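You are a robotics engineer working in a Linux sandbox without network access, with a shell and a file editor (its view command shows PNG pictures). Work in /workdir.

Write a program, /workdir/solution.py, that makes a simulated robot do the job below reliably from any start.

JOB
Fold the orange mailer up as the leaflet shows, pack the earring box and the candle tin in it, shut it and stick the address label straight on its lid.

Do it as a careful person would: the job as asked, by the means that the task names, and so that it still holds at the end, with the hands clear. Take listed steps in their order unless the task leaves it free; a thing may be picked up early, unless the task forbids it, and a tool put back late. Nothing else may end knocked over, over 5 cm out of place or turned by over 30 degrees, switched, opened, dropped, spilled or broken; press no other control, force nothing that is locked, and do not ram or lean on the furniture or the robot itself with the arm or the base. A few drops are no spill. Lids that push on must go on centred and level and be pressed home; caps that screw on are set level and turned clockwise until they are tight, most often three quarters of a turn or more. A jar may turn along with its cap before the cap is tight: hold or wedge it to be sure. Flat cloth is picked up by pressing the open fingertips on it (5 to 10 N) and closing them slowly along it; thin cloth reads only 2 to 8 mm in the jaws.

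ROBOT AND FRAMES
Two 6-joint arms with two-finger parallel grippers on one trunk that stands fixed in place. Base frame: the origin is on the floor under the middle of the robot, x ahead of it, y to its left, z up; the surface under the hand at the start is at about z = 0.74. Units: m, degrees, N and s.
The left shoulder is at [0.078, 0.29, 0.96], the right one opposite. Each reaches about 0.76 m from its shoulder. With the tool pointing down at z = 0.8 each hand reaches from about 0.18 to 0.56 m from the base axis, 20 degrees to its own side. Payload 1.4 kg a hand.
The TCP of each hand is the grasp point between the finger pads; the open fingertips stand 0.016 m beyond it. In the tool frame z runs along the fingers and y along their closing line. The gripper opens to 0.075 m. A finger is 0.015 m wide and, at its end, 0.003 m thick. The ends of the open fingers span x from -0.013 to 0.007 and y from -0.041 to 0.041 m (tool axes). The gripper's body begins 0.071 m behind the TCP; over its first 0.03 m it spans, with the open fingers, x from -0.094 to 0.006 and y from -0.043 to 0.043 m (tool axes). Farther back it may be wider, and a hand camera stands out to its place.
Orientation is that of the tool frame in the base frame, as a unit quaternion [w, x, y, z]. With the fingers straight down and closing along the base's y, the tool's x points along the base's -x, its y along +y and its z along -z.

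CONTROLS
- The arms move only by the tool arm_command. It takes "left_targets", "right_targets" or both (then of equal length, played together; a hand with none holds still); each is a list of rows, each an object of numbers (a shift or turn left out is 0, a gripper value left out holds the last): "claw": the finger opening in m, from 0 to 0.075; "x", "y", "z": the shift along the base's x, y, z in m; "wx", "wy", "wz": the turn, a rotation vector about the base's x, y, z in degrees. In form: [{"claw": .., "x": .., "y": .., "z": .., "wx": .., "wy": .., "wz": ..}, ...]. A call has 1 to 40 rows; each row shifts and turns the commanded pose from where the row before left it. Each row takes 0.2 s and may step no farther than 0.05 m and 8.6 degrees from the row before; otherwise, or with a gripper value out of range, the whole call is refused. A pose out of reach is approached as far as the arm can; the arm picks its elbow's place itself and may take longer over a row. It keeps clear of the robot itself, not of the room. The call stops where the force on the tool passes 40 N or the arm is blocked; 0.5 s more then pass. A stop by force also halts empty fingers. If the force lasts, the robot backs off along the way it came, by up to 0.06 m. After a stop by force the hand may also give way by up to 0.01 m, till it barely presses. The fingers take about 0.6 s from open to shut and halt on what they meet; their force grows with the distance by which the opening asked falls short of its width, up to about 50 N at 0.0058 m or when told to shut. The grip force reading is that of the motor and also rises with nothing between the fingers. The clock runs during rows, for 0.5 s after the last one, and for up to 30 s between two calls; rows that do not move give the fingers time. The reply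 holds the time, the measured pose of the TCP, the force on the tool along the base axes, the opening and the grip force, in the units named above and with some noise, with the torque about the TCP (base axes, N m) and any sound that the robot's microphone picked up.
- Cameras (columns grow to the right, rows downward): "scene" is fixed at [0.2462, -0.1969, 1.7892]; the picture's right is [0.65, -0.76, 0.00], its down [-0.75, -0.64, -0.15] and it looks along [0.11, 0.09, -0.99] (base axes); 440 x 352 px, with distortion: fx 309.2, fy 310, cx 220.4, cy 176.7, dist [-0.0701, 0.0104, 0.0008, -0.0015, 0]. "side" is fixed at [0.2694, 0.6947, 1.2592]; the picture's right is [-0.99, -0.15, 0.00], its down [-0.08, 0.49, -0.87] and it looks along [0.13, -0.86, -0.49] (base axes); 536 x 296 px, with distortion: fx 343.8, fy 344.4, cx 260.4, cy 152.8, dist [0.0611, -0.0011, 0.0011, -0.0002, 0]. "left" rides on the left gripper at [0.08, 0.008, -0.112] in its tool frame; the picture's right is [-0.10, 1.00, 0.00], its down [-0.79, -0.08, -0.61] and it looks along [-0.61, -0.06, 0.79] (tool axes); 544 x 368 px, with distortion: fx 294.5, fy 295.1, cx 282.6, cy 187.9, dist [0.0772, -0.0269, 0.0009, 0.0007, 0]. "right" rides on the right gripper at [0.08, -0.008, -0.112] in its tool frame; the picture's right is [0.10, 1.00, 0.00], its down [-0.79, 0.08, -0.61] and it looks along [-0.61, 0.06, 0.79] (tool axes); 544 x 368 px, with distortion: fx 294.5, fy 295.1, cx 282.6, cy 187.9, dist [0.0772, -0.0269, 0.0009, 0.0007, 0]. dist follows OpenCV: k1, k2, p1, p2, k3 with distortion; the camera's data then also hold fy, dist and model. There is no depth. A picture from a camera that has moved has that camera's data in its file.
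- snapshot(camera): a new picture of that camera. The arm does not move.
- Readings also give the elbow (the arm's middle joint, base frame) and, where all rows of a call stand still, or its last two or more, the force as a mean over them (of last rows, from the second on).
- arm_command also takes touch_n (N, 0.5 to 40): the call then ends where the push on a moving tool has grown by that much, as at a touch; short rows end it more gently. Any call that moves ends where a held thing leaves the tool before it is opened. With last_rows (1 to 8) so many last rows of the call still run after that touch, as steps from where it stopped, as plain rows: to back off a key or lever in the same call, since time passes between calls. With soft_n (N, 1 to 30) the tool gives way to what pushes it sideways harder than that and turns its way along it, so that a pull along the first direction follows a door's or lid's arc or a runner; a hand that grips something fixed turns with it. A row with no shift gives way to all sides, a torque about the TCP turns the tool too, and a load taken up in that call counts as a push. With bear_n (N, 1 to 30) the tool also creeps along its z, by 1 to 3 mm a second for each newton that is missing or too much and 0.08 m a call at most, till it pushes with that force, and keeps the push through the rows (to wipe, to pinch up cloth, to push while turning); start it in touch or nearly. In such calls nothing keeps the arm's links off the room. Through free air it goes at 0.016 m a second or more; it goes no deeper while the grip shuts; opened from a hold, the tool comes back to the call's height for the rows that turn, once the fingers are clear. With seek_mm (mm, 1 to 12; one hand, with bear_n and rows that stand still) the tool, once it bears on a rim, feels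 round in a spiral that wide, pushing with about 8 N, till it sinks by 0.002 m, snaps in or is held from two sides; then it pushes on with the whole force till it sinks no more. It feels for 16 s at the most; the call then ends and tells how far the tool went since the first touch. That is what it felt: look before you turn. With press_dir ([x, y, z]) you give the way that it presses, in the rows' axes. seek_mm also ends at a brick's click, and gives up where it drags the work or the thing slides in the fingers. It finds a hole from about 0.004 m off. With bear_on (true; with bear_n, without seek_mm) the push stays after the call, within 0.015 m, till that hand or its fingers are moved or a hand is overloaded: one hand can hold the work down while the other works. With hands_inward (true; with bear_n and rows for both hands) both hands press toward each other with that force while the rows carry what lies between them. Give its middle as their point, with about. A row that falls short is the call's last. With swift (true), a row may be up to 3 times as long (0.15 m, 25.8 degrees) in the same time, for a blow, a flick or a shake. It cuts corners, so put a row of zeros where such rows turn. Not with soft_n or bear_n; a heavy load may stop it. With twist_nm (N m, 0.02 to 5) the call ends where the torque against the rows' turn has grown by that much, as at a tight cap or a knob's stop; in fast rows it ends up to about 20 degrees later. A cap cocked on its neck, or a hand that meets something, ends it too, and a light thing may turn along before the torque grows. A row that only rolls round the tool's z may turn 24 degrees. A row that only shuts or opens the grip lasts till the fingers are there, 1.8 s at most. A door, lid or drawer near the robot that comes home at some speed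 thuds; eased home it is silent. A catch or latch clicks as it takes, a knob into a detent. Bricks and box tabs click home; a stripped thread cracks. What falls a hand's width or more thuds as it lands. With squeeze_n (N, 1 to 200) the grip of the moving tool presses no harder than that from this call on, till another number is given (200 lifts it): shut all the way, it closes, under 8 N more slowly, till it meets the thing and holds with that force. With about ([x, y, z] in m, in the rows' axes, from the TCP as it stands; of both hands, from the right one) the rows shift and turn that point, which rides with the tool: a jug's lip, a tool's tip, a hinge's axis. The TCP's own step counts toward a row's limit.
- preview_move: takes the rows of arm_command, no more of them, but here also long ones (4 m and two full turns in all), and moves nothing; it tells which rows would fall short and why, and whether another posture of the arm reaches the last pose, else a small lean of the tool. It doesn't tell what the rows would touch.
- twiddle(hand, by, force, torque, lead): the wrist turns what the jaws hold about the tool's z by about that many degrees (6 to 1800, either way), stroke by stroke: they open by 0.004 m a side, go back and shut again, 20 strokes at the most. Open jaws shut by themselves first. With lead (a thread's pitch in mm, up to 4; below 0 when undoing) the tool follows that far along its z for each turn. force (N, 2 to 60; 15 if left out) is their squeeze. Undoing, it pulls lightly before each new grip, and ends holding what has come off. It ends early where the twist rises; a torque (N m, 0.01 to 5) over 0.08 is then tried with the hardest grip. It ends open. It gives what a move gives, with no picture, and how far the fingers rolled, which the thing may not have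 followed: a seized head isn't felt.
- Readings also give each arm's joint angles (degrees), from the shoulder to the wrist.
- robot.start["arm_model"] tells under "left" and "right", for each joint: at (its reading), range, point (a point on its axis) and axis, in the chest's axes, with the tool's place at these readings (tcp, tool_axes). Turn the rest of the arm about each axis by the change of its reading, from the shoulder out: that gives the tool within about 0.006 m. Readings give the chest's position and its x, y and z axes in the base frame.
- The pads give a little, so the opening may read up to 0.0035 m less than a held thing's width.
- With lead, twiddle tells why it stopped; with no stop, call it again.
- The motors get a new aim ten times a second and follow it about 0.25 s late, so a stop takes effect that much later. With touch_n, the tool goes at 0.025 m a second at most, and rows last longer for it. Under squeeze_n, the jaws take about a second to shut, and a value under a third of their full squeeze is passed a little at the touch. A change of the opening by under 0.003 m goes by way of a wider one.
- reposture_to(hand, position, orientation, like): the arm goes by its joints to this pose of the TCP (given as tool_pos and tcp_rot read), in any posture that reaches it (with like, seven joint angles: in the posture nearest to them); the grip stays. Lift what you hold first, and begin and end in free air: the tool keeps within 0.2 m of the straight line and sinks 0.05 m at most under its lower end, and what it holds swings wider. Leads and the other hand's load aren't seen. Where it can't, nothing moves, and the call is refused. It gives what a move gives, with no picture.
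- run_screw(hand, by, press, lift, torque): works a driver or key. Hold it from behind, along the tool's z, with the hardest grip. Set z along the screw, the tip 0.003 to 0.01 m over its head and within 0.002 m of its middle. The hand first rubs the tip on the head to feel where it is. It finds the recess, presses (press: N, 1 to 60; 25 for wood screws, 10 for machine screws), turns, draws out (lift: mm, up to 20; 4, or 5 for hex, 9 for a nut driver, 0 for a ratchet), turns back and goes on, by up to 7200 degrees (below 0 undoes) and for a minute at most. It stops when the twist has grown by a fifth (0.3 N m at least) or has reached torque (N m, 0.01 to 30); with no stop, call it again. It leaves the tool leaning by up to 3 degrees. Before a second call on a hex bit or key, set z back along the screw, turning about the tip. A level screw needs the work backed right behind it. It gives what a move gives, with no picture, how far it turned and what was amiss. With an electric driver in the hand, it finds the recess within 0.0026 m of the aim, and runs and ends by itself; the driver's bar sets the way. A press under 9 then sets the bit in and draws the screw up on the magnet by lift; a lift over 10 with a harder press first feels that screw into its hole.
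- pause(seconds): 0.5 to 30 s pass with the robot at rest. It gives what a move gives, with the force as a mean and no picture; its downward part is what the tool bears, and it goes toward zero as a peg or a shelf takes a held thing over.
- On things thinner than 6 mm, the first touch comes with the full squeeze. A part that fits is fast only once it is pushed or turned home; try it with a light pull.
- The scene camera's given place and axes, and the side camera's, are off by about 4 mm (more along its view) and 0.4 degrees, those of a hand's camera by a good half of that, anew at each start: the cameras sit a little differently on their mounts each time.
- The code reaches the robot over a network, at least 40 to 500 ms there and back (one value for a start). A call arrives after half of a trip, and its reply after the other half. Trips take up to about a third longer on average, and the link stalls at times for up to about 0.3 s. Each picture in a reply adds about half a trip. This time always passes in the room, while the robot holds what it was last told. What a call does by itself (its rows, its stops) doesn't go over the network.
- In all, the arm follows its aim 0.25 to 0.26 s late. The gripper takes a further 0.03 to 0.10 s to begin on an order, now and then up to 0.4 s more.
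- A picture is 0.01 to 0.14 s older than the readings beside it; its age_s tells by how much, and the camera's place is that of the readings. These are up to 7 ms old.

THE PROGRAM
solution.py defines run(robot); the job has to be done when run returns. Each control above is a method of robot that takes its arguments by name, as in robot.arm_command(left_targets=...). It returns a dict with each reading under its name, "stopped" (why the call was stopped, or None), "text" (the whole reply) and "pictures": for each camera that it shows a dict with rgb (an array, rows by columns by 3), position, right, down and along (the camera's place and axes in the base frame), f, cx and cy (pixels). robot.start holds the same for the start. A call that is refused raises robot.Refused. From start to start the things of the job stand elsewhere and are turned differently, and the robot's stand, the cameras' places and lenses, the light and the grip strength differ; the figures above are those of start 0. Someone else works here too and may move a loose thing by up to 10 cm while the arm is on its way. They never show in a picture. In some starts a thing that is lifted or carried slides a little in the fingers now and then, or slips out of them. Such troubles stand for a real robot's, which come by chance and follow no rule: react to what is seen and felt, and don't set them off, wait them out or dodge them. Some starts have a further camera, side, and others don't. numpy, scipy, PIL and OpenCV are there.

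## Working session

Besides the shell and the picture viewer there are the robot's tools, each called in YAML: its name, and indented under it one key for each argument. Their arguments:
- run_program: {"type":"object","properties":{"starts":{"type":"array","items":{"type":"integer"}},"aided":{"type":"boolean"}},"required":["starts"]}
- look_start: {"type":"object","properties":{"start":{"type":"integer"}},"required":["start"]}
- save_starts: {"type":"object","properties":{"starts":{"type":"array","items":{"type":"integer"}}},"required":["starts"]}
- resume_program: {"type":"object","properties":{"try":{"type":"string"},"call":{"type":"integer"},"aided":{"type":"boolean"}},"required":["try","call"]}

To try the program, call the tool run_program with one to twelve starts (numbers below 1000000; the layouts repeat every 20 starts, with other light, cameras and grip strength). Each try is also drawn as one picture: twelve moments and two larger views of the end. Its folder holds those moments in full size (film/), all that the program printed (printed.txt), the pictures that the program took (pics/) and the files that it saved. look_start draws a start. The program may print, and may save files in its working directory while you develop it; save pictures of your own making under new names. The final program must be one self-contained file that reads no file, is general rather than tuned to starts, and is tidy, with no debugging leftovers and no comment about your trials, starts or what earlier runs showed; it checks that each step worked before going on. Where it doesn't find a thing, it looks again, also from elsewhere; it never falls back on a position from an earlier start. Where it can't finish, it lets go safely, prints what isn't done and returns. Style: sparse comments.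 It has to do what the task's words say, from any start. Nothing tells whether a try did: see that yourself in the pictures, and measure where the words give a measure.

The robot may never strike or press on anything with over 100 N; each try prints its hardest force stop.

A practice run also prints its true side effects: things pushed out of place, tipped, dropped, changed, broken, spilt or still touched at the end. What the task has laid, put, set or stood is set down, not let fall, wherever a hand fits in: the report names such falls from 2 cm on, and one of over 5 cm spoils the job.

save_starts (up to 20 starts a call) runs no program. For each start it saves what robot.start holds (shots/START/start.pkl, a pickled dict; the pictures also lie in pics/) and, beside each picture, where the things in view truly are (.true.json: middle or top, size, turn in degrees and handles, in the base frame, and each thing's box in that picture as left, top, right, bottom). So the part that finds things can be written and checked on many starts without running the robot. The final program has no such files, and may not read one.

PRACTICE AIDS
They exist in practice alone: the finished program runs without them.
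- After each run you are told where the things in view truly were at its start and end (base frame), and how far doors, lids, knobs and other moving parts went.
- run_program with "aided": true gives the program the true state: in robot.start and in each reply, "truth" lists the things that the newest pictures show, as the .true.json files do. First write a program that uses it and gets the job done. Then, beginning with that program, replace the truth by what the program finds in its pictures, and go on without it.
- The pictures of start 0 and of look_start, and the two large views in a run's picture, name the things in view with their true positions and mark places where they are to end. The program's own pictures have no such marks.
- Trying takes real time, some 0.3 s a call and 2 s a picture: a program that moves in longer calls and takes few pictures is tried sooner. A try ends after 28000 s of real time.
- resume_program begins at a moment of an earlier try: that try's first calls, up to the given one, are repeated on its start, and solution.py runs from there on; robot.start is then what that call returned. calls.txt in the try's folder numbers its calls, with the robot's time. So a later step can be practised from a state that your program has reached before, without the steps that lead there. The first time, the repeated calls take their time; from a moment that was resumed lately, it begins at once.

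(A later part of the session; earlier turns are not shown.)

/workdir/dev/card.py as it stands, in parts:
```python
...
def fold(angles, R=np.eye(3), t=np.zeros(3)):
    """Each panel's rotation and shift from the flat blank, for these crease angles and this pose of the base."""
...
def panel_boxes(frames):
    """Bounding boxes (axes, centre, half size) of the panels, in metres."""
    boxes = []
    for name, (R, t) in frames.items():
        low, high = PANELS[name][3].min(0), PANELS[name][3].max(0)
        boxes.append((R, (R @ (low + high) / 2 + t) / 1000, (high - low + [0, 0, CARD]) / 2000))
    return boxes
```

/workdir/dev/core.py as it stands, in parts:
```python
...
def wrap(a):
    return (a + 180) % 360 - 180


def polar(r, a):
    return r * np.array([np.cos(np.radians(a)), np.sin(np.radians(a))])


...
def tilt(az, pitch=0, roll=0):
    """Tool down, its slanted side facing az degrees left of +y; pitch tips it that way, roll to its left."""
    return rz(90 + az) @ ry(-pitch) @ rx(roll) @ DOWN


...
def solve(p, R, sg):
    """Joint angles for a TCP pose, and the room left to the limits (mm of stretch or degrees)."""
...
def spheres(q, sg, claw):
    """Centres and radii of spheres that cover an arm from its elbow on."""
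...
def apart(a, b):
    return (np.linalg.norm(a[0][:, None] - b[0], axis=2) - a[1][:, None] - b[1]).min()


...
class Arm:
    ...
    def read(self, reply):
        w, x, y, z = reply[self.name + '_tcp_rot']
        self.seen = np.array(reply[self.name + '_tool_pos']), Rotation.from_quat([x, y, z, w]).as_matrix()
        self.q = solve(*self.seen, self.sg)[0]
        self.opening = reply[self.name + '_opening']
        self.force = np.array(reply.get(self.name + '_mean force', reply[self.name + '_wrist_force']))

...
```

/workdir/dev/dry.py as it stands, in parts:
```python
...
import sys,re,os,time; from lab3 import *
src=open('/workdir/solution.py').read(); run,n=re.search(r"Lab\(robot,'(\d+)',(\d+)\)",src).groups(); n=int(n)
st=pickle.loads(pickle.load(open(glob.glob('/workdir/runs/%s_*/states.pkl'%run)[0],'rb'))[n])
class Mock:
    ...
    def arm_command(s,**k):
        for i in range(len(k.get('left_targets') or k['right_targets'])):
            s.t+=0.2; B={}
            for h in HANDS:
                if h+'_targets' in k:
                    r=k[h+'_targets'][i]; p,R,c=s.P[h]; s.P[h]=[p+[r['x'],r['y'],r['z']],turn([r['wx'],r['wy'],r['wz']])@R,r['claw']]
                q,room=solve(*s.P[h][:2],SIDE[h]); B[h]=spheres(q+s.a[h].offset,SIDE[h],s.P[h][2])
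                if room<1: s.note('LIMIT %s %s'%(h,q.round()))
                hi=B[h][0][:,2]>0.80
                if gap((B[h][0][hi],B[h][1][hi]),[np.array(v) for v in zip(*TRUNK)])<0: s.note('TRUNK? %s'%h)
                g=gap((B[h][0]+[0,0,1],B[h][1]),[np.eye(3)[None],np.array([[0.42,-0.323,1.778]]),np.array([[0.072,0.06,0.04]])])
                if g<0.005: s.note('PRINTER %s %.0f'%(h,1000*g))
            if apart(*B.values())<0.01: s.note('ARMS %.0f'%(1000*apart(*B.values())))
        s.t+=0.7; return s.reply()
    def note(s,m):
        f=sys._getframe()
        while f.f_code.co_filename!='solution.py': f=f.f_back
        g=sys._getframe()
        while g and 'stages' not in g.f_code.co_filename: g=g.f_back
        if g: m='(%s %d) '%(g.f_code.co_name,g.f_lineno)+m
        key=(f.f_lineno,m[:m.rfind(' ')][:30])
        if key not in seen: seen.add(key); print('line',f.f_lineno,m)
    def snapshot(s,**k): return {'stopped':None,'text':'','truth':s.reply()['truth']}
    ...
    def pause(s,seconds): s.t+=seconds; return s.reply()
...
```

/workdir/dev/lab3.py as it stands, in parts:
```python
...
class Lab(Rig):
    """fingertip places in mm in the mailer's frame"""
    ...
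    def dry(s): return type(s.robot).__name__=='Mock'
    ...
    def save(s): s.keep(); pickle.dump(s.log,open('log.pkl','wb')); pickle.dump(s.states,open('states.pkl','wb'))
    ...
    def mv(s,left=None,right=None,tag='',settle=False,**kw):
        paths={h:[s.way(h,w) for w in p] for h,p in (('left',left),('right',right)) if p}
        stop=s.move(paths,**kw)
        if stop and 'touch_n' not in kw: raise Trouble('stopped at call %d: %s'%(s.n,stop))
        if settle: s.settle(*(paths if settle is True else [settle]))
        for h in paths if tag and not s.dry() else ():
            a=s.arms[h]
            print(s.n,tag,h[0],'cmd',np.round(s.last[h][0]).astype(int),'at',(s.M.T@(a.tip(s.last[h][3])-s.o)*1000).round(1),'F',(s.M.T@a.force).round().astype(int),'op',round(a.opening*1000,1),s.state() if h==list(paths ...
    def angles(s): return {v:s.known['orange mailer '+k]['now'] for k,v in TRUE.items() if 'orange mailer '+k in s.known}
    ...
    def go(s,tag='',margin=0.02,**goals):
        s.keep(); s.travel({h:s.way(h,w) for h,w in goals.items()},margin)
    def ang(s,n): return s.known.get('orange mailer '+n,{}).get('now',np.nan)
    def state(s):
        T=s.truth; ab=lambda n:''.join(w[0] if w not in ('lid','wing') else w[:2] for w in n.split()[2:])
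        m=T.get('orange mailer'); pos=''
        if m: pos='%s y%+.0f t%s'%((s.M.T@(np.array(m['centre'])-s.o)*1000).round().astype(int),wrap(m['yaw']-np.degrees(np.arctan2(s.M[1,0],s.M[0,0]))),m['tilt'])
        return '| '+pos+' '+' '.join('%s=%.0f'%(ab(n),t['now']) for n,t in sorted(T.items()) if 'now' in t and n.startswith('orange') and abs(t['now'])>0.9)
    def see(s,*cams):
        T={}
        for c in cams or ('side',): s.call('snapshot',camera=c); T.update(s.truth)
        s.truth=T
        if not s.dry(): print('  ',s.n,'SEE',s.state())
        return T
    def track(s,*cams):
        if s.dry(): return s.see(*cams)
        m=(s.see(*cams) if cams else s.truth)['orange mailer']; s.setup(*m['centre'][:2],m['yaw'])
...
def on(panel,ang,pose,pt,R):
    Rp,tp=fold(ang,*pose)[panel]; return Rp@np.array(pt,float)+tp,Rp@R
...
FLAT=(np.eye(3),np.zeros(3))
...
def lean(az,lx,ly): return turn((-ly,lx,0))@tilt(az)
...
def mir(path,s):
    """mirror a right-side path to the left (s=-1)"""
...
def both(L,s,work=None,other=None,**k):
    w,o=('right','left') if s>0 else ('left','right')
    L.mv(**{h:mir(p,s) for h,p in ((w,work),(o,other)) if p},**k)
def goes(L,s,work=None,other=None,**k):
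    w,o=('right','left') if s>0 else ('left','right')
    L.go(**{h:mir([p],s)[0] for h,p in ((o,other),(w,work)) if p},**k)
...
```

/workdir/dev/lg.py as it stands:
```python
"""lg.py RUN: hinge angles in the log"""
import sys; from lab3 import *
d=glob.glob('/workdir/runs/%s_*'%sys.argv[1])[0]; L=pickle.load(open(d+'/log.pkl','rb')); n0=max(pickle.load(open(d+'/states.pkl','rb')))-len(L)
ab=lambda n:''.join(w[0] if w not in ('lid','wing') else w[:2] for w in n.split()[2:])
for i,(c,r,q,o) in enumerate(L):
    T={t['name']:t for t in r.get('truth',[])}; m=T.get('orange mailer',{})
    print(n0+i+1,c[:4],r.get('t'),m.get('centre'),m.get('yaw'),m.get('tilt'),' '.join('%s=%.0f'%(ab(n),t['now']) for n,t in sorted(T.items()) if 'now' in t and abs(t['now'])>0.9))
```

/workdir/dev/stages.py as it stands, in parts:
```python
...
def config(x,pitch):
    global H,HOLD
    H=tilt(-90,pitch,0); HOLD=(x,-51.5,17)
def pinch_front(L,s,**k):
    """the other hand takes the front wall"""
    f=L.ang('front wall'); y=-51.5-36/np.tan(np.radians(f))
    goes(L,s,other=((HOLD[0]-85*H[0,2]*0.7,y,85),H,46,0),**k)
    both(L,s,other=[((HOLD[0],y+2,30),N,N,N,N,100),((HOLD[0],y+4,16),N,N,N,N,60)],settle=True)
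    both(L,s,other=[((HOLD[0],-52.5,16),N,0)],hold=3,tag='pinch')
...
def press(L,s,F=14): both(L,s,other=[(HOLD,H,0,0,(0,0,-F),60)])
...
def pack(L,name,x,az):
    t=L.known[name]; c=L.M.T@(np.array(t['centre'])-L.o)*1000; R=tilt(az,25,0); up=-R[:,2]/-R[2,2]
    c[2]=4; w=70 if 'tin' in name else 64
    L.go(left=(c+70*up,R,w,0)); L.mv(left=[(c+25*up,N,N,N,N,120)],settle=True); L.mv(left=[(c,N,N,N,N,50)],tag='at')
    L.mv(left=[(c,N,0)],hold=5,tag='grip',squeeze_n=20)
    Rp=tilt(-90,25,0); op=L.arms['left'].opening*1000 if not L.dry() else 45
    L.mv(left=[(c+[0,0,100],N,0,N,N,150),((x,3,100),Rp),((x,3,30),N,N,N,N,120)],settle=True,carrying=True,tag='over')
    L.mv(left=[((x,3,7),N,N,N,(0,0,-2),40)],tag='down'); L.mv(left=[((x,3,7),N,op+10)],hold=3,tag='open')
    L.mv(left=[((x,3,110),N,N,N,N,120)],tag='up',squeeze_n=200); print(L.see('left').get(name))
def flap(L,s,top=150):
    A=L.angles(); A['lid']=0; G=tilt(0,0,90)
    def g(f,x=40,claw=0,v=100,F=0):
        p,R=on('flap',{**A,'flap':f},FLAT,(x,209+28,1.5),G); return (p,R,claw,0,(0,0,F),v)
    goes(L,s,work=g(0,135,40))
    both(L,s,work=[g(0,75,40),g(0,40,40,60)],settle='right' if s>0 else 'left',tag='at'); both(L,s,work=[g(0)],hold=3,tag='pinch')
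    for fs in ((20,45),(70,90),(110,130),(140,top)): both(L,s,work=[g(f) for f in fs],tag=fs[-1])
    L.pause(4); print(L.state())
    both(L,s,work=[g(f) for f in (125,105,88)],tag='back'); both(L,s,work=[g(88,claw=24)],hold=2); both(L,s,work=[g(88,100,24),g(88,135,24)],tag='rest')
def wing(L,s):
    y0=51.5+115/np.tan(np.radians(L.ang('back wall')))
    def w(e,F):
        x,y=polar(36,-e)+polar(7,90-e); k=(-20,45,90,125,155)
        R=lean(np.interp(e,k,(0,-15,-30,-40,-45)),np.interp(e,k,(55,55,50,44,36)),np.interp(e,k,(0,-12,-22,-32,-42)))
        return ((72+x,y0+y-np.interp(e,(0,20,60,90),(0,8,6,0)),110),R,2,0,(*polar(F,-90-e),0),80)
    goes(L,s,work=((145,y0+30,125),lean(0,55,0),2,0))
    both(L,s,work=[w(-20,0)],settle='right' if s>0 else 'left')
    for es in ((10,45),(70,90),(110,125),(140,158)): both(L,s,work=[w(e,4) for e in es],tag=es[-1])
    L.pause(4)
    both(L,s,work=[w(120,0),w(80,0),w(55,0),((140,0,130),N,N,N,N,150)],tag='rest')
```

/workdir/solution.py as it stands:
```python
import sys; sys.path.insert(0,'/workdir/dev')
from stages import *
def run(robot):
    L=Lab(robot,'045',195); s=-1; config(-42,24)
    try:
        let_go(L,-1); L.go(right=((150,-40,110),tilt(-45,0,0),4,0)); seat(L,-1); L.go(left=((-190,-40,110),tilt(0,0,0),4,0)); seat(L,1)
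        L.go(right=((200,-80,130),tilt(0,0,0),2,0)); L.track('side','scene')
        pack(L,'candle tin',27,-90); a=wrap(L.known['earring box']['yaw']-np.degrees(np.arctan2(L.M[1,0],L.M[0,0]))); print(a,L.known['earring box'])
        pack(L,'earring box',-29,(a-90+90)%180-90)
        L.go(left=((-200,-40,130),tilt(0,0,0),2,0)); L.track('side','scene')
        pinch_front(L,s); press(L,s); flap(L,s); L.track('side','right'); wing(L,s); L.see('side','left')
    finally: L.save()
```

```bash
cd /workdir/dev; cat > d5.py <<'E'
from stages import *
A={n:90 for n in PANELS if n not in('lid','flap','wing+','wing-','base')}
for cx,cy in ((0.34,0.0),(0.40,0.0),(0.40,-0.06),(0.44,0.05)):
  for yaw in (-90,-75,-60,-45):
    out=[]
    for k in (-10,0,10,20):
        M=rz(yaw); o=np.array([cx,cy,TABLE]); room=99; gp=9; qs=[]
        for f,x in ((0,135),(0,40),(30,40),(60,40),(90,40),(120,40),(135,40),(150,40),(90,135)):
            G=rz(k)@tilt(0,0,90)
            p,R=on('flap',{**A,'flap':f},FLAT,(x,209+28,1.5),G); p,R=mir([(p,R)],-1)[0][:2]
            W=Way(o+M@p/1000,M@R,0.003); q,r=solve(W.p,W.R,1); room=min(room,r); qs.append(q)
            fr=fold({**A,'flap':f},M,o*1000); fr.pop('flap')
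            gp=min(gp,gap(spheres(q,1,0.003),[np.array(v) for v in zip(*(panel_boxes(fr)+TRUNK))]))
        out.append('%4.0f/%4.0f'%(room,gp*1000))
    print(cx,cy,yaw,out)
E
python d5.py
```

```text
0.34 0.0 -90 [' -84/ -14', ' -62/ -11', ' -49/  -9', ' -60/ -30']
0.34 0.0 -75 [' -68/ -14', ' -46/ -18', ' -61/ -34', ' -74/ -34']
0.34 0.0 -60 [' -76/ -34', ' -95/ -34', '-103/ -38', ' -96/ -38']
0.34 0.0 -45 ['-159/ -38', '-105/ -38', ' -84/ -38', ' -67/ -38']
0.4 0.0 -90 [' -98/ -14', ' -62/ -11', ' -38/  -9', ' -49/ -33']
0.4 0.0 -75 [' -52/ -14', ' -32/ -11', ' -39/  -9', ' -50/ -21']
0.4 0.0 -60 [' -44/ -14', ' -52/ -33', ' -59/ -34', ' -61/ -34']
0.4 0.0 -45 [' -72/ -34', ' -73/ -34', ' -64/ -36', ' -55/ -38']
0.4 -0.06 -90 [' -62/ -14', ' -32/ -11', ' -27/  -9', ' -39/ -26']
0.4 -0.06 -75 [' -45/ -14', ' -32/ -11', ' -31/  -9', ' -41/ -18']
0.4 -0.06 -60 [' -38/ -14', ' -42/ -29', ' -43/ -34', ' -44/ -34']
0.4 -0.06 -45 [' -49/ -34', ' -46/ -34', ' -38/ -36', ' -45/ -38']
0.44 0.05 -90 ['-106/ -14', ' -62/ -11', ' -44/ -14', ' -52/ -44']
0.44 0.05 -75 [' -69/ -14', ' -32/ -11', ' -37/  -9', ' -49/ -26']
0.44 0.05 -60 [' -45/ -14', ' -36/ -11', ' -45/ -15', ' -51/ -32']
0.44 0.05 -45 [' -55/ -34', ' -64/ -34', ' -66/ -34', ' -60/ -34']
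```

```bash
cd /workdir/dev; cat > d5.py <<'E'
from stages import *
A={n:90 for n in PANELS if n not in('lid','flap','wing+','wing-','base')}
for cx,cy,yaw,k in ((0.40,-0.03,-75,0),(0.40,-0.03,-90,10),(0.42,0,-60,0)):
    print(cx,cy,yaw,k)
    M=rz(yaw); o=np.array([cx,cy,TABLE])
    for f,x in ((0,135),(0,40),(30,40),(60,40),(90,40),(120,40),(135,40),(150,40),(90,135)):
        G=rz(k)@tilt(0,0,90)
        p,R=on('flap',{**A,'flap':f},FLAT,(x,209+28,1.5),G); p,R=mir([(p,R)],-1)[0][:2]
        W=Way(o+M@p/1000,M@R,0.003); q,r=solve(W.p,W.R,1)
        fr=fold({**A,'flap':f},M,o*1000); fr.pop('flap')
        print(f,x,q.round(),round(r),round(1000*gap(spheres(q,1,0.003),[np.array(v) for v in zip(*(panel_boxes(fr)))])))
E
python d5.py
```

```text
0.4 -0.03 -75 0
0 135 [  2.  25. 145. -80.  17.   0.] 8 35
0 40 [ 17.  30. 135. -75.  32.   0.] 13 21
30 40 [ 20.  28. 142. -81.  35. -30.] 7 21
60 40 [ 23.  34. 147. -91.  38. -60.] -3 20
90 40 [  25.   44.  147. -101.   40.  -90.] -13 17
120 40 [  23.   54.  142. -106.   38. -120.] -18 1
135 40 [  22.   58.  138. -106.   37. -135.] -18 -5
150 40 [  20.   61.  134. -105.   35. -150.] -32 -11
90 135 [   7.   45.  158. -113.   22.  -90.] -25 28
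0.4 -0.03 -90 10
0 135 [  3.  29. 103.  29.  11. -71.] 9 36
0 40 [ 17.  28. 113. -20.  19. -30.] 17 25
30 40 [ 19.  23. 129. -42.  26. -49.] 24 24
60 40 [ 21.  29. 140. -69.  30. -69.] 19 23
90 40 [ 22.  44. 142. -96.  32. -90.] -8 23
120 40 [  21.   61.  132. -113.   30. -111.] -25 13
135 40 [  20.   68.  125. -118.   28. -121.] -30 0
150 40 [  19.   73.  116. -120.   26. -131.] -32 -9
90 135 [   5.   44.  147. -101.   15.  -90.] -13 28
0.42 0 -60 0
0 135 [ -0.  18. 160. -87.  30.   0.] 1 35
0 40 [ 16.  24. 146. -80.  46.   0.] 8 21
30 40 [ 21.  25. 151. -86.  51. -30.] 2 21
60 40 [ 25.  32. 155. -97.  55. -60.] -9 20
90 40 [  27.   44.  154. -108.   57.  -90.] -20 18
120 40 [  25.   55.  149. -114.   55. -120.] -26 1
135 40 [  23.   59.  146. -115.   53. -135.] -27 -5
150 40 [  21.   62.  142. -114.   51. -150.] -32 -11
90 135 [  11.   52.  169. -130.   41.  -90.] -42 28
```

```bash
cd /workdir/dev; cat > d5.py <<'E'
from stages import *
A={n:90 for n in PANELS if n not in('lid','flap','wing+','wing-','base')}
for cx,cy,yaw in ((0.34,0,-90),(0.38,0.0,-90),(0.42,0,-90),(0.38,0.06,-90),(0.38,-0.05,-90),(0.38,0,-105),(0.38,0,-75)):
    print(cx,cy,yaw)
    M=rz(yaw); o=np.array([cx,cy,TABLE])
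    for az,pi in ((90,-30),(90,-45),(90,-60),(90,-75),(-90,75),(-90,85)):
        W=Way(o+M@np.array([-45,53,125])/1000,M@tilt(az,pi,0),0.003); q,r=solve(W.p,W.R,1)
        print('   ',az,pi,q.round(),round(r))
E
python d5.py
```

```text
0.34 0 -90
    90 -30 [ 21.  23. 111.  34.  62. 114.] 4
    90 -45 [ 16.  26. 118.  21.  47. 112.] 6
    90 -60 [ 13.  31. 124.   4.  32. 114.] 4
    90 -75 [ 12.  41. 129. -26.  19. 128.] -10
    -90 75 [ 15.  25. 129. -18.  21. -44.] 19
    -90 85 [ 13.  34. 135. -58.  14. -21.] 12
0.38 0.0 -90
    90 -30 [ 19.  31. 100.  39.  62. 111.] 7
    90 -45 [ 14.  33. 107.  27.  47. 110.] 8
    90 -60 [ 11.  37. 112.  11.  32. 112.] 6
    90 -75 [ 10.  45. 117. -16.  18. 125.] -7
    -90 75 [ 14.  31. 118. -10.  20. -47.] 18
    -90 85 [ 12.  38. 125. -49.  13. -23.] 11
0.42 0 -90
    90 -30 [ 17.  39.  87.  45.  61. 109.] 9
    90 -45 [ 13.  40.  94.  33.  46. 108.] 10
    90 -60 [ 10.  44.  99.  19.  32. 110.] 8
    90 -75 [  9.  50. 105.  -6.  18. 122.] -4
    -90 75 [ 12.  37. 105.  -1.  19. -50.] 17
    -90 85 [ 11.  43. 113. -40.  12. -25.] 10
0.38 0.06 -90
    90 -30 [ 10.  29. 102.  43.  61. 102.] 16
    90 -45 [  5.  32. 107.  36.  45.  98.] 20
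    90 -60 [  2.  39. 109.  29.  30.  95.] 23
    90 -75 [  1.  46. 109.  20.  15.  95.] 13
    -90 75 [  5.  32. 112.  20.  16. -73.] 14
    -90 85 [  3.  35. 117.   0.   6. -62.] 4
0.38 -0.05 -90
    90 -30 [ 25.  34.  95.  37.  63. 119.] -1
    90 -45 [ 21.  34. 105.  21.  49. 119.] -1
    90 -60 [ 19.  38. 112.   1.  35. 124.] -6
    90 -75 [ 18.  47. 118. -33.  23. 141.] -23
    -90 75 [ 21.  33. 117. -23.  25. -35.] 23
    -90 85 [ 19.  41. 122. -58.  19. -14.] 17
0.38 0 -105
    90 -30 [19. 42. 80. 55. 60. 95.] 23
    90 -45 [15. 46. 82. 51. 45. 90.] 28
    90 -60 [13. 52. 82. 49. 30. 85.] 28
    90 -75 [12. 61. 78. 53. 15. 77.] 13
    -90 75 [ 15.  48.  82.  52.  15. -92.] 13
    -90 85 [  13.   57.   73.   73.    5. -113.] 3
0.38 0 -75
    90 -30 [ 20.  20. 116.  25.  66. 129.] -11
    90 -45 [ 16.  21. 127.   5.  53. 130.] -12
    90 -60 [ 13.  28. 135. -21.  40. 136.] -18
    90 -75 [ 11.  42. 139. -60.  30. 152.] -34
    -90 75 [ 15.  24. 137. -43.  33. -24.] 31
    -90 85 [ 13.  35. 141. -75.  28.  -9.] 13
```

```bash
cd /workdir; python - <<'E'
s=open('/workdir/dev/stages.py').read()
a=s.index('def flap(L,s'); b=s.index('def wing(L,s)')
s=s[:a]+'''def pinch_lid(L,s):
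    """the other hand takes the lid through its flat wing"""
    A=L.angles(); G=tilt(90,-50,0); d=-G[:,2]; y=51.5+122/np.tan(np.radians(A['back']+A['lid']/2)); p=np.array([-42,y,120])
    goes(L,s,other=(p+95*d,G,40,0)); both(L,s,other=[(p+30*d,N,N,N,N,120),(p,N,N,N,N,60)],settle=True)
    both(L,s,other=[(p,N,0)],hold=3,tag='pinch'); both(L,s,other=[((-42,53,120),N,0,N,N,50)],tag='upright')
    return (-42,53,120),G
def flap(L,s,hold):
    def w(e,F):
        y,z=polar(40,90+e)+polar(6,e); k=(-20,45,90,125,155); f=polar(F,180+e)
        R=lean(np.interp(e,k,(-70,-70,-70,-60,-60)),np.interp(e,k,(60,55,45,45,45)),np.interp(e,k,(5,0,-5,-25,-38)))
        return ((25,53+y,158+z),R,2,0,(0,*f),80),(hold[0],hold[1],0,0,(0,*(-f*[1,0])),80)
    goes(L,s,work=((110,85,240),w(-20,0)[0][1],2,0)); both(L,s,work=[w(-20,0)[0]],settle='right' if s>0 else 'left')
    for es in ((5,25),(45,70),(90,110),(125,140),(150,158)):
        P=[w(e,5.5) for e in es]; both(L,s,work=[p[0] for p in P],other=[p[1] for p in P],tag=es[-1])
    L.pause(5); print(L.state())
    P=[w(e,0) for e in (130,100,70)]; both(L,s,work=[p[0] for p in P]+[((120,0,200),N,N,N,N,150)],other=[p[1] for p in P],tag='rest')
def let_lid(L,s,hold):
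    both(L,s,other=[(hold[0],hold[1],30)],hold=2); both(L,s,other=[(hold[0]-100*hold[1][:,2],N,N,N,N,120)],tag='off')
'''+s[b:]
s=s.replace("def wing(L,s):","def wing(L,s,hold=None):").replace("for es in ((10,45),(70,90),(110,125),(140,158)): both(L,s,work=[w(e,4) for e in es],tag=es[-1])",
"for es in ((10,45),(70,90),(110,125),(140,158)): both(L,s,work=[w(e,4) for e in es],other=hold and [(*hold,0,0,(*polar(4,90-e),0),80) for e in es],tag=es[-1])").replace("((140,0,130),N,N,N,N,150)],tag='rest')","((140,0,130),N,N,N,N,150)],other=hold and [(*hold,0,0,N,80)],tag='rest')")
open('/workdir/dev/stages.py','w').write(s)
s=open('/workdir/solution.py').read()
s=s[:s.index("        pinch_front(L,s); press")]+'''        s=1; hold=pinch_lid(L,s); L.track('side','right'); wing(L,s,hold); L.track('side','right'); flap(L,s,hold); let_lid(L,s,hold); L.see('side','left')
    finally: L.save()
'''
open('/workdir/solution.py','w').write(s)
E
cd dev; python dry.py
```

```text
{'name': 'candle tin', 'centre': [0.451, 0.268, 0.748], 'size': [0.047, 0.047, 0.017], 'yaw': -139.0, 'tilt': 0, 'foot_top_z': [0.74, 0.757]}
-41.0 {'name': 'earring box', 'centre': [0.351, 0.301, 0.748], 'size': [0.056, 0.04, 0.017], 'yaw': -130.0, 'tilt': 0, 'foot_top_z': [0.74, 0.757]}
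{'name': 'earring box', 'centre': [0.351, 0.301, 0.748], 'size': [0.056, 0.04, 0.017], 'yaw': -130.0, 'tilt': 0, 'foot_top_z': [0.74, 0.757]}
| [-1  0  2] y+1 t0 bw=88 fw=91 lbe=90 lfe=90 liw=103 low=90 lwt=76 rbe=89 rfe=90 riw=99 rliwi=1 row=90 rwt=80
dry ok: 140 s robot, 1 s cpu
```

resume_program:
  try: "045_start17"
  call: 195
  aided: true

```text
start 17: the program ran to its end; ended at 512 s after 91 calls; force stops 0; side effects: none; picture: runs/046_start17/film.png
truly, at the start (base frame, m): orange mailer middle [0.376, -0.01, 0.741], turned -97.0 degrees; earring box middle [0.351, 0.301, 0.748], turned -130.0 degrees; orange mailer inside top [0.38, -0.011, 0.743], turned -97.0 degrees; candle tin middle [0.451, 0.268, 0.748], turned -139.0 degrees; address label middle [0.388, -0.325, 0.815], turned -88.0 degrees; orange mailer right front ear middle [0.285, -0.102, 0.741], turned to -0.0 degrees (shut 90.0, open 0.0); orange mailer front wall middle [0.296, 0.0, 0.741], turned to 0.0 degrees (shut 90.0, open 0.0); orange mailer right outer wall middle [0.362, -0.122, 0.741], turned to -0.0 degrees (shut 90.0, open 0.0); orange mailer right wall top middle [0.358, -0.154, 0.741], turned to -0.0 degrees (shut 90.0, open 0.0); orange mailer right inner wall middle [0.354, -0.185, 0.741], turned to -0.0 degrees (shut 90.0, open 0.0); orange mailer left inner wall middle [0.398, 0.165, 0.741], turned to -0.0 degrees (shut 90.0, open 0.0); orange mailer left wall top middle [0.394, 0.134, 0.741], turned to -0.0 degrees (shut 90.0, open 0.0); orange mailer left front ear middle [0.31, 0.101, 0.741], turned to -0.0 degrees (shut 90.0, open 0.0); orange mailer left outer wall middle [0.39, 0.102, 0.741], turned to -0.0 degrees (shut 90.0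, open 0.0); orange mailer right back ear middle [0.442, -0.121, 0.741], turned to 0.0 degrees (shut 90.0, open 0.0); orange mailer back wall middle [0.456, -0.02, 0.741], turned to -0.0 degrees (shut 90.0, open 0.0)
truly, at the end (base frame, m): orange mailer middle [0.343, -0.123, 0.741], turned -105.0 degrees; earring box middle [0.353, 0.376, 0.748], turned -129.0 degrees; orange mailer inside top [0.347, -0.124, 0.743], turned -105.0 degrees; candle tin middle [0.384, -0.015, 0.748], turned -140.0 degrees; address label middle [0.388, -0.325, 0.815], turned -88.0 degrees; orange mailer left lid wing middle [0.42, -0.048, 0.85], turned to 0.2 degrees (shut 90.0, open 0.0); orange mailer right lid wing middle [0.362, -0.223, 0.85], turned to 25.6 degrees (shut 90.0, open 0.0); orange mailer tuck flap middle [0.371, -0.131, 0.904], turned to 78.6 degrees (shut 90.0, open 0.0); orange mailer left wall top middle [0.365, -0.046, 0.799], turned to 93.1 degrees (shut 90.0, open 0.0); orange mailer lid middle [0.395, -0.137, 0.849], turned to 1.3 degrees (shut 90.0, open 0.0); orange mailer right wall top middle [0.322, -0.2, 0.799], turned to 90.7 degrees (shut 90.0, open 0.0); orange mailer left outer wall middle [0.365, -0.043, 0.771], turned to 89.5 degrees (shut 90.0, open 0.0); orange mailer left inner wall middle [0.364, -0.049, 0.771], turned to 86.1 degrees (shut 90.0, open 0.0); orange mailer left front ear middle [0.336, -0.038, 0.769], turned to 89.4 degrees (shut 90.0, open 0.0); orange mailer right outer wall middle [0.321, -0.204, 0.771], turned to 89.5 degrees (shut 90.0, open 0.0); orange mailer right inner wall middle [0.323, -0.197, 0.771], turned to 88.6 degrees (shut 90.0, open 0.0)
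truly, parts that move: orange mailer right front ear turns from 90 (shut) to 0 (open) degrees: -0 at the start, -0 to 89.5 on the way, 89.4 at the end; orange mailer front wall turns from 90 (shut) to 0 (open) degrees: 0 at the start, 0 to 91.3 on the way, 89.7 at the end; orange mailer right outer wall turns from 90 (shut) to 0 (open) degrees: -0 at the start, -0 to 89.9 on the way, 89.5 at the end; orange mailer right wall top turns from 90 (shut) to 0 (open) degrees: -0 at the start, -0 to 90.8 on the way, 90.7 at the end; orange mailer right inner wall turns from 90 (shut) to 0 (open) degrees: -0 at the start, -0 to 99.4 on the way, 88.6 at the end; orange mailer left inner wall turns from 90 (shut) to 0 (open) degrees: -0 at the start, -0 to 110.2 on the way, 86.1 at the end; orange mailer left wall top turns from 90 (shut) to 0 (open) degrees: -0 at the start, -0 to 98.4 on the way, 93.1 at the end; orange mailer left front ear turns from 90 (shut) to 0 (open) degrees: -0 at the start, -0 to 159.9 on the way, 89.4 at the end
  53 120] at [-42.1  42.9 120.8] F [-5  0  1] op 2.1 
265 125 r cmd [ 57  29 110] at [ 67.4  54.7 118.8] F [ 6  4 -2] op 2.4 | [ -3 -14   2] y-2 t0 bw=86 lbe=89 liw=86 low=90 lwt=93 li=4 rbe=89 rliwi=40 rwt=91 tf=-1
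266 158 l cmd [-42  53 120] at [-44.5  42.3 120.4] F [-5  0  2] op 2.1 
266 158 r cmd [ 41  43 110] at [ 59.4  71.4 122.8] F [8 0 3] op 2.6 | [ -5 -15   2] y-1 t0 bw=86 lbe=89 liw=86 low=90 lwt=93 li=4 rbe=89 rliwi=49 rwt=91 tf=-1
268 rest l cmd [-42  53 120] at [-40.5  43.  120.6] F [ 1 -1  0] op 2.1 
268 rest r cmd [140   0 130] at [141.9  -1.1 126.7] F [ 0  0 -2] op 2.5 | [  2 -17   2] y-1 t0 bw=86 lbe=89 liw=86 low=90 lwt=93 li=3 rliwi=26 row=90 rwt=91 tf=-1
   270 SEE | [  2 -17   2] y-1 t0 bw=86 lbe=89 liw=86 low=90 lwt=93 li=3 rliwi=26 row=90 rwt=91 tf=-1
276 25 l cmd [-42  53 120] at [-43.1  57.9 121.5] F [-1  0 -2] op 2.1 
276 25 r cmd [ 25  42 197] at [ 25.2  39.5 196.1] F [2 5 2] op 2.2 | [0 5 2] y-1 t0 bw=87 fw=90 lbe=89 liw=86 low=90 lwt=93 li=6 rliwi=26 rwt=91 tf=16
277 70 l cmd [-42  53 120] at [-40.6  53.6 120.8] F [-1  3 -1] op 2.1 
277 70 r cmd [ 25  17 177] at [ 24.4  23.6 185.3] F [1 5 4] op 2.5 | [0 4 2] y-1 t0 bw=88 fw=90 lbe=89 liw=86 low=90 lwt=93 li=6 rliwi=26 rwt=91 tf=38
278 110 l cmd [-42  53 120] at [-40.3  51.9 120.2] F [0 0 0] op 2.1 
278 110 r cmd [ 25  13 150] at [ 23.9  20.  156.8] F [0 3 4] op 2.1 | [0 3 1] y-1 t0 bw=88 lbe=89 liw=86 low=90 lwt=93 li=5 riw=89 rliwi=26 rwt=91 tf=93
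279 140 l cmd [-42  53 120] at [-40.3  52.  120.3] F [ 0  5 -1] op 2.1 
279 140 r cmd [ 25  23 131] at [ 23.4  29.8 139.2] F [ 4 -4  9] op 2.1 | [1 1 3] y+1 t2 bw=88 lbe=89 liw=86 low=90 lwt=93 li=6 riw=89 rliwi=26 rwt=91 tf=133
280 158 l cmd [-42  53 120] at [-43.7  58.2 119.7] F [0 5 0] op 2.1 
280 158 r cmd [ 25  32 123] at [ 19.6  40.5 140. ] F [ 3 -7  9] op 2.0 | [-2  2 12] y+3 t11 bw=88 lbe=89 liw=86 low=90 lwt=93 li=14 riw=89 rliwi=30 rwt=91 tf=133
| [-2  2 11] y+3 t9 bw=88 lbe=89 liw=86 low=90 lwt=93 li=12 riw=89 rliwi=26 rwt=91 tf=133
282 rest l cmd [-42  53 120] at [-43.6  53.  121.3] F [ 0  1 -1] op 2.1 
282 rest r cmd [120   0 200] at [121.9  -2.7 199.2] F [-1 -2 -1] op 2.3 | [-2  1  2] y+1 t0 bw=88 fw=90 lbe=89 liw=86 low=90 lwt=93 li=2 rliwi=26 rwt=91 tf=79
284 off l cmd [-119   53  184] at [-118.3   49.6  180.8] F [-1  2 -2] op 30.1 | [-2  1  1] y+1 t0 lbe=89 liw=86 low=90 lwt=93 li=1 riw=89 rliwi=26 row=90 rwt=91 tf=79
   286 SEE | [-2  1  1] y+1 t0 lbe=89 liw=86 low=90 lwt=93 li=1 riw=89 rliwi=26 row=90 rwt=91 tf=79
```

```bash
cd /workdir; cut -c1-190 runs/046*/printed.txt | sed 's/lbe=.. lfe=.. //; s/rbe=.. rfe=.. //; s/low=90 //; s/row=90 //' | head -45
```

```text
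197 off r cmd [ 70 -58  85] at [ 73.2 -62.9  81.7] F [-1 -1 -2] op 30.3 | [-1  1  1] y+0 t0 fw=90 liw=103 lwt=76 rfe=90 riw=99 rwt=80
  ! 202 None ['heard: click']
202 12 l cmd [-79   0  60] at [-79.   -1.   58.6] F [ 0  1 15] op 3.8 | [-6  0  1] y-6 t0 bw=84 fw=90 liw=87 lliwi=-2 lwt=92 rliwi=1 rwt=80
203 22 l cmd [-79   0  60] at [-79.3  -1.7  57.8] F [ 0 -1 22] op 3.8 | [-6  0  1] y-6 t0 bw=85 fw=90 liw=86 lliwi=-2 lwt=93 rliwi=1 rwt=80
204 off l cmd [-85 -10  95] at [-86.1 -13.8  92.3] F [ 2  2 -1] op 3.8 | [-6  0  1] y-6 t0 fw=90 liw=86 lliwi=-2 lwt=93 rliwi=1 rwt=80
210 12 r cmd [79  0 60] at [82.  -2.4 55.4] F [ 1 -1 12] op 4.0 | [-4 -1  1] y+1 t0 bw=84 fw=90 lfe=89 lliwi=-1 lwt=93 li=-4 rfe=90 riw=90 rliwi=-7 rwt=89
211 22 r cmd [79  0 60] at [81.4 -4.1 53.6] F [ 0  1 22] op 4.0 | [-4 -1  1] y+1 t0 bw=84 fw=90 lfe=89 lliwi=-1 lwt=93 li=-4 rfe=90 riw=88 rliwi=-7 rwt=91
212 off r cmd [ 85 -10  95] at [85.6 -9.3 93.1] F [-1  2  0] op 4.0 | [-3  1  1] y+3 t0 bw=84 fw=90 lliwi=-1 lwt=93 li=-1 rfe=89 riw=88 rliwi=-1 rwt=91
   215 SEE | [-3  1  1] y+3 t0 liw=86 lliwi=-1 lwt=93 rfe=89 riw=88 rliwi=-1 rwt=91
221 at l cmd [-249   88    4] at [-250.    87.5    3.1] F [ 0 -1  1] op 69.8 | [0 0 1] y+0 t0 lbe=89 liw=86 lliwi=-1 lwt=93 riw=88 rliwi=-1 rwt=91
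222 grip l cmd [-249   88    4] at [-249.9   86.4    2.5] F [0 0 2] op 46.0 | [0 0 1] y+0 t0 lbe=89 liw=86 lliwi=-1 lwt=93 riw=88 rliwi=-1 rwt=91
226 over l cmd [27  3 30] at [26.4  1.4 29.9] F [ 1  1 -1] op 46.0 | [133 -36   1] y-22 t0 liw=86 lliwi=-1 lwt=93 rfe=89 riw=88 rliwi=-1 rwt=91
227 down l cmd [27  3  7] at [28.5 -1.1  8.5] F [-1  0  3] op 46.0 | [135 -37   1] y-21 t0 liw=86 lliwi=-1 lwt=93 rfe=89 riw=88 rliwi=-1 rwt=91
228 open l cmd [27  3  7] at [28.2 -0.9  5. ] F [-1  0  1] op 55.9 | [139 -34   1] y-20 t0 liw=86 lliwi=-1 lwt=93 rfe=89 riw=88 rliwi=-1 rwt=91
229 up l cmd [ 27   3 110] at [ 30.    2.2 108.5] F [ 2  2 -2] op 56.4 | [139 -34   1] y-20 t0 liw=86 lliwi=-1 lwt=93 rfe=89 riw=88 rliwi=-1 rwt=91
   230 SEE | [139 -34   1] y-20 t0 lbe=89 liw=86 lliwi=-1 lwt=93 li=-2 rfe=89 riw=88 rliwi=-1 rwt=91
{'name': 'candle tin', 'centre': [0.384, -0.015, 0.748], 'size': [0.047, 0.047, 0.017], 'yaw': -140.0, 'tilt': 0, 'foot_top_z': [0.74, 0.757]}
-44.0 {'name': 'earring box', 'centre': [0.351, 0.301, 0.748], 'size': [0.056, 0.04, 0.017], 'yaw': -130.0, 'tilt': 0, 'foot_top_z': [0.74, 0.757]}
236 at l cmd [-289  -10    4] at [-289.6  -11.4    2. ] F [ 1 -1  1] op 64.1 | [139 -34   1] y-20 t0 bw=84 fw=90 lwt=93 li=-2 riw=88 rliwi=-1 rwt=91
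237 grip l cmd [-289  -10    4] at [-289.9   -9.9    1.4] F [0 0 0] op 0.0 | [139 -34   1] y-20 t0 bw=84 fw=90 lwt=93 li=-2 riw=88 rliwi=-1 rwt=91
241 over l cmd [-29   3  30] at [-27.7   4.8  30.9] F [0 0 1] op 0.0 | [139 -34   1] y-20 t0 lbe=89 liw=86 lwt=93 li=-2 riw=88 rliwi=-1 rwt=91
242 down l cmd [-29   3   7] at [-31.9  -0.2   3.6] F [0 0 1] op 0.0 | [139 -34   1] y-20 t0 lbe=89 liw=86 lwt=93 li=-2 riw=88 rliwi=-1 rwt=91
243 open l cmd [-29   3   7] at [-31.2   0.6   4. ] F [0 0 0] op 10.1 | [139 -34   1] y-20 t0 lbe=89 liw=86 lwt=93 li=-2 riw=88 rliwi=-1 rwt=91
244 up l cmd [-29   3 110] at [-28.9   4.2 111.5] F [-1 -1 -1] op 10.1 | [139 -34   1] y-20 t0 lliwi=-1 lwt=93 li=-2 riw=88 rliwi=-1 rwt=91
   245 SEE | [139 -34   1] y-20 t0 lliwi=-1 lwt=93 li=-2 riw=88 rliwi=-1 rwt=91
{'name': 'earring box', 'centre': [0.353, 0.376, 0.748], 'size': [0.056, 0.04, 0.017], 'yaw': -129.0, 'tilt': 0, 'foot_top_z': [0.74, 0.757]}
   248 SEE | [139 -34   1] y-20 t0 bw=84 fw=90 lwt=93 li=-2 riw=88 rliwi=-1 rwt=91
254 pinch l cmd [-42  65 120] at [-43.3  64.6 120.9] F [0 0 0] op 1.9 | [-1  7  2] y+0 t0 bw=84 lbe=89 lliwi=-1 lwt=93 li=6 rfe=89 riw=88 rliwi=-1 rwt=91 tf=-1
255 upright l cmd [-42  53 120] at [-43.2  56.3 120.7] F [0 4 0] op 1.9 | [-1  1  2] y+1 t0 bw=84 lbe=89 lliwi=-1 lwt=93 li=5 rfe=89 riw=88 rliwi=-1 rwt=91 tf=-3
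   257 SEE | [-1  1  2] y+1 t0 bw=84 lbe=89 liw=86 lliwi=-1 lwt=93 li=5 rfe=89 riw=88 rliwi=-1 rwt=91 tf=-3
  ! 258 None ['the right forearm leant on something, up to 6 N']
  ! 259 None ['the right forearm leant on something, up to 5 N']
263 45 l cmd [-42  53 120] at [-40.5  49.3 122.4] F [-2  0 -1] op 2.4 
263 45 r cmd [102  35 110] at [101.5  40.8 111.6] F [ 3  5 -2] op 2.3 | [ 1 -8  3] y-2 t1 bw=85 lbe=89 lwt=93 li=5 rbe=89 riw=88 rliwi=20 rwt=91 tf=-1
264 90 l cmd [-42  53 120] at [-39.   43.9 120.8] F [-4  1  1] op 2.4 
264 90 r cmd [ 79  27 110] at [ 84.7  42.6 113.9] F [ 5  5 -1] op 2.3 | [  0 -14   2] y-2 t0 bw=86 lbe=89 lwt=93 li=4 rbe=89 riw=88 rliwi=26 rwt=91 tf=-1
265 125 l cmd [-42  53 120] at [-42.1  42.9 120.8] F [-5  0  1] op 2.1 
265 125 r cmd [ 57  29 110] at [ 67.4  54.7 118.8] F [ 6  4 -2] op 2.4 | [ -3 -14   2] y-2 t0 bw=86 lbe=89 liw=86 lwt=93 li=4 rbe=89 rliwi=40 rwt=91 tf=-1
266 158 l cmd [-42  53 120] at [-44.5  42.3 120.4] F [-5  0  2] op 2.1 
266 158 r cmd [ 41  43 110] at [ 59.4  71.4 122.8] F [8 0 3] op 2.6 | [ -5 -15   2] y-1 t0 bw=86 lbe=89 liw=86 lwt=93 li=4 rbe=89 rliwi=49 rwt=91 tf=-1
268 rest l cmd [-42  53 120] at [-40.5  43.  120.6] F [ 1 -1  0] op 2.1 
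268 rest r cmd [140   0 130] at [141.9  -1.1 126.7] F [ 0  0 -2] op 2.5 | [  2 -17   2] y-1 t0 bw=86 lbe=89 liw=86 lwt=93 li=3 rliwi=26 rwt=91 tf=-1
   270 SEE | [  2 -17   2] y-1 t0 bw=86 lbe=89 liw=86 lwt=93 li=3 rliwi=26 rwt=91 tf=-1
276 25 l cmd [-42  53 120] at [-43.1  57.9 121.5] F [-1  0 -2] op 2.1 
276 25 r cmd [ 25  42 197] at [ 25.2  39.5 196.1] F [2 5 2] op 2.2 | [0 5 2] y-1 t0 bw=87 fw=90 lbe=89 liw=86 lwt=93 li=6 rliwi=26 rwt=91 tf=16
```

View /workdir/runs/046_start17/film.png

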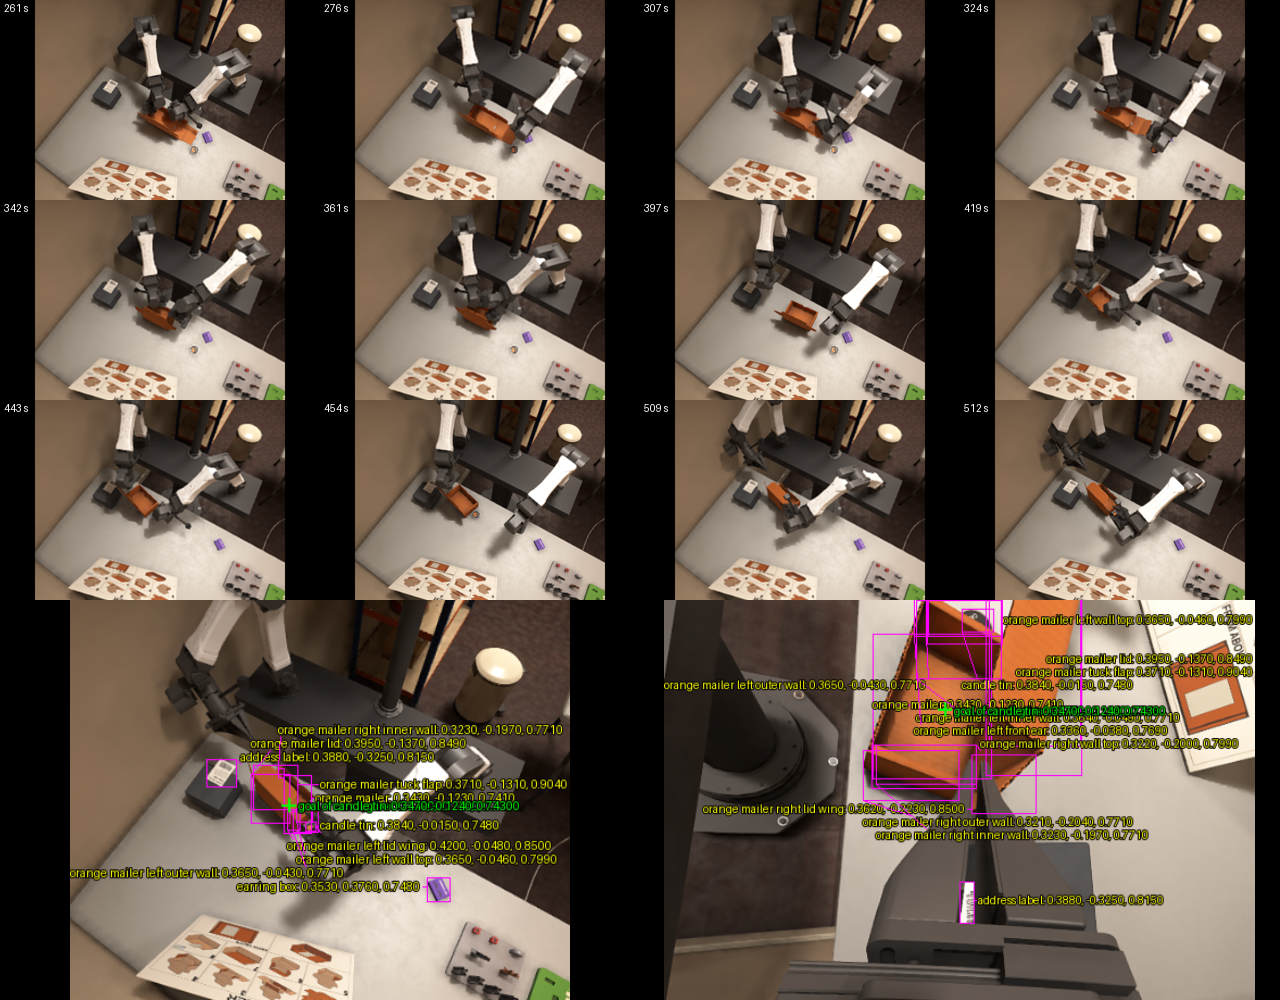

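```bash
cd /workdir; python dev/lg.py 046 | awk '{print $1,$2,$3,$4,$5,$6,$7}' | sed -n 15,34p; ls runs/046*/pics runs/046*/film
```

```text
210 arm_ 390.8 [0.379, 0.014, 0.741] -88.0
211 arm_ 392.6 [0.379, 0.014, 0.741] -88.0
212 arm_ 394.4 [0.381, 0.013, 0.741] -86.0
213 arm_ 396.4 [0.381, 0.013, 0.741] -86.0
214 snap None [0.381, 0.013, 0.741] -86.0
215 snap None [0.381, 0.013, 0.741] -86.0
216 arm_ 400.0 [0.381, 0.013, 0.741] -86.0
217 arm_ 401.3 [0.381, 0.013, 0.741] -86.0
218 arm_ 402.1 [0.381, 0.013, 0.741] -86.0
219 arm_ 402.9 [0.381, 0.013, 0.741] -86.0
220 arm_ 403.8 [0.381, 0.013, 0.741] -86.0
221 arm_ 405.0 [0.381, 0.013, 0.741] -86.0
222 arm_ 408.6 [0.381, 0.013, 0.741] -86.0
223 arm_ 413.1 [0.352, -0.12, 0.741] -107.0
224 arm_ 414.4 [0.354, -0.122, 0.741] -108.0
225 arm_ 415.3 [0.354, -0.122, 0.741] -108.0
226 arm_ 416.1 [0.354, -0.122, 0.741] -108.0
227 arm_ 417.5 [0.353, -0.124, 0.741] -107.0
228 arm_ 419.1 [0.357, -0.128, 0.741] -106.0
229 arm_ 420.8 [0.357, -0.128, 0.741] -106.0
runs/046_start17/film:
00_261s.png
01_276s.png
02_307s.png
03_324s.png
04_342s.png
05_361s.png
06_397s.png
07_419s.png
08_443s.png
09_454s.png
10_509s.png
11_512s.png

runs/046_start17/pics:
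234_left.json
234_left.png
254_side.json
254_side.png
255_scene.json
255_scene.png
271_left.json
271_left.png
287_left.json
287_left.png
289_side.json
289_side.png
290_scene.json
290_scene.png
298_side.json
298_side.png
299_right.json
299_right.png
312_side.json
312_side.png
313_right.json
313_right.png
329_side.json
329_side.png
330_left.json
330_left.png
```

```bash
cd /workdir
python - <<'E'
s=open('/workdir/dev/stages.py').read()
a=s.index('def wing(L,s')
s=s[:a]+'''def wing(L,s,hold=None):
    y0=51.5+115/np.tan(np.radians(L.ang('back wall')))
    def w(e,F):
        d=np.clip(e+18,0,62); r=np.interp(e,(44,80),(28,40)); off=7.5+max(0,(49-r)*np.tan(np.radians(min(d-e,18))))
        x,y=polar(r,-e)+polar(off-np.interp(e,(62,120),(0,4)),90-e); R=lean(-d,*polar(55,-d))
        return ((72+x,y0+y-F/5*(not hold)*np.interp(e,(0,45,90,135),(10,8,0,-6)),np.interp(e,(44,80),(104,114))),R,2,0,(*polar(F,-90-e),0),80)
    goes(L,s,work=((140,y0+35,125),lean(0,55,0),2,0))
    both(L,s,work=[w(-22,0)],settle='right' if s>0 else 'left')
    for es in ((0,20),(35,50),(65,80),(95,110),(125,140),(150,160)): both(L,s,work=[w(e,5) for e in es],other=hold and [(*hold,0,0,(*polar(5,90-e),0),80) for e in es],tag=es[-1])
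    L.pause(10); print(L.state())
    both(L,s,work=[w(130,0),w(100,0),w(70,0),((135,-25,130),N,N,N,N,150)],other=hold and [(*hold,0,0,N,80)],tag='rest')
'''
s=s.replace("L.mv(left=[(c+[0,0,100],N,0,N,N,150),((x,3,100),Rp),","L.mv(left=[(c+[0,0,100],N,0,N,N,150),((-200,-25,105),Rp),((x,-25,105),),((x,3,85),),")
s=s.replace("L.mv(left=[((x,3,110),N,N,N,N,120)],tag='up',squeeze_n=200)","L.mv(left=[((x,0,75),N,N,N,N,120),((x,-25,110),)],tag='up',squeeze_n=200)")
open('/workdir/dev/stages.py','w').write(s)
s=open('/workdir/dev/dry.py').read()
s=s.replace("            if apart(*B","""            f=sys._getframe()
            while 'L' not in f.f_locals: f=f.f_back
            L=f.f_locals['L']; pb=[np.array(v) for v in zip(*panel_boxes(fold({**L.angles(),**getattr(L,'assume',{})},L.M,L.o*1000)))]
            for h in HANDS:
                g=gap((B[h][0][22:],B[h][1][22:]),pb)
                if g<0.003: s.note('PALM %s %.0f'%(h,1000*g))
            if apart(*B""")
open('/workdir/dev/dry.py','w').write(s)
E
cat > solution.py <<'E'
import sys; sys.path.insert(0,'/workdir/dev')
from stages import *
def run(robot):
    L=Lab(robot,'046',213); config(-42,24)
    try:
        L.track('side','scene')
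        pack(L,'candle tin',27,-90); L.go(left=((-250,-20,150),tilt(0,0,0),60,0)); L.see('scene','left')
        a=wrap(L.known['earring box']['yaw']-np.degrees(np.arctan2(L.M[1,0],L.M[0,0]))); print(a,L.known['earring box'])
        pack(L,'earring box',-29,a%180-90)
        L.go(left=((-200,-40,130),tilt(0,0,0),2,0)); L.track('side','scene')
        s=1; pinch_front(L,s); press(L,s); wing(L,s); L.see('side','right')
    finally: L.save()
E
cd dev; python dry.py
```

```text
line 7 (pack 108) PALM left -8
line 7 (pack 109) PALM left -8
{'name': 'candle tin', 'centre': [0.451, 0.268, 0.748], 'size': [0.047, 0.047, 0.017], 'yaw': -139.0, 'tilt': 0, 'foot_top_z': [0.74, 0.757]}
-41.0 {'name': 'earring box', 'centre': [0.351, 0.301, 0.748], 'size': [0.056, 0.04, 0.017], 'yaw': -130.0, 'tilt': 0, 'foot_top_z': [0.74, 0.757]}
line 9 (pack 108) PALM left -11
line 9 (pack 109) PALM left -16
line 9 (pack 110) PALM left 2
{'name': 'earring box', 'centre': [0.351, 0.301, 0.748], 'size': [0.056, 0.04, 0.017], 'yaw': -130.0, 'tilt': 0, 'foot_top_z': [0.74, 0.757]}
| [-3  1  1] y+3 t0 bw=84 fw=90 lbe=89 lfe=89 liw=86 lliwi=-1 low=90 lwt=93 li=-1 rbe=89 rfe=89 riw=88 rliwi=-1 row=90 rwt=91
dry ok: 89 s robot, 1 s cpu
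```

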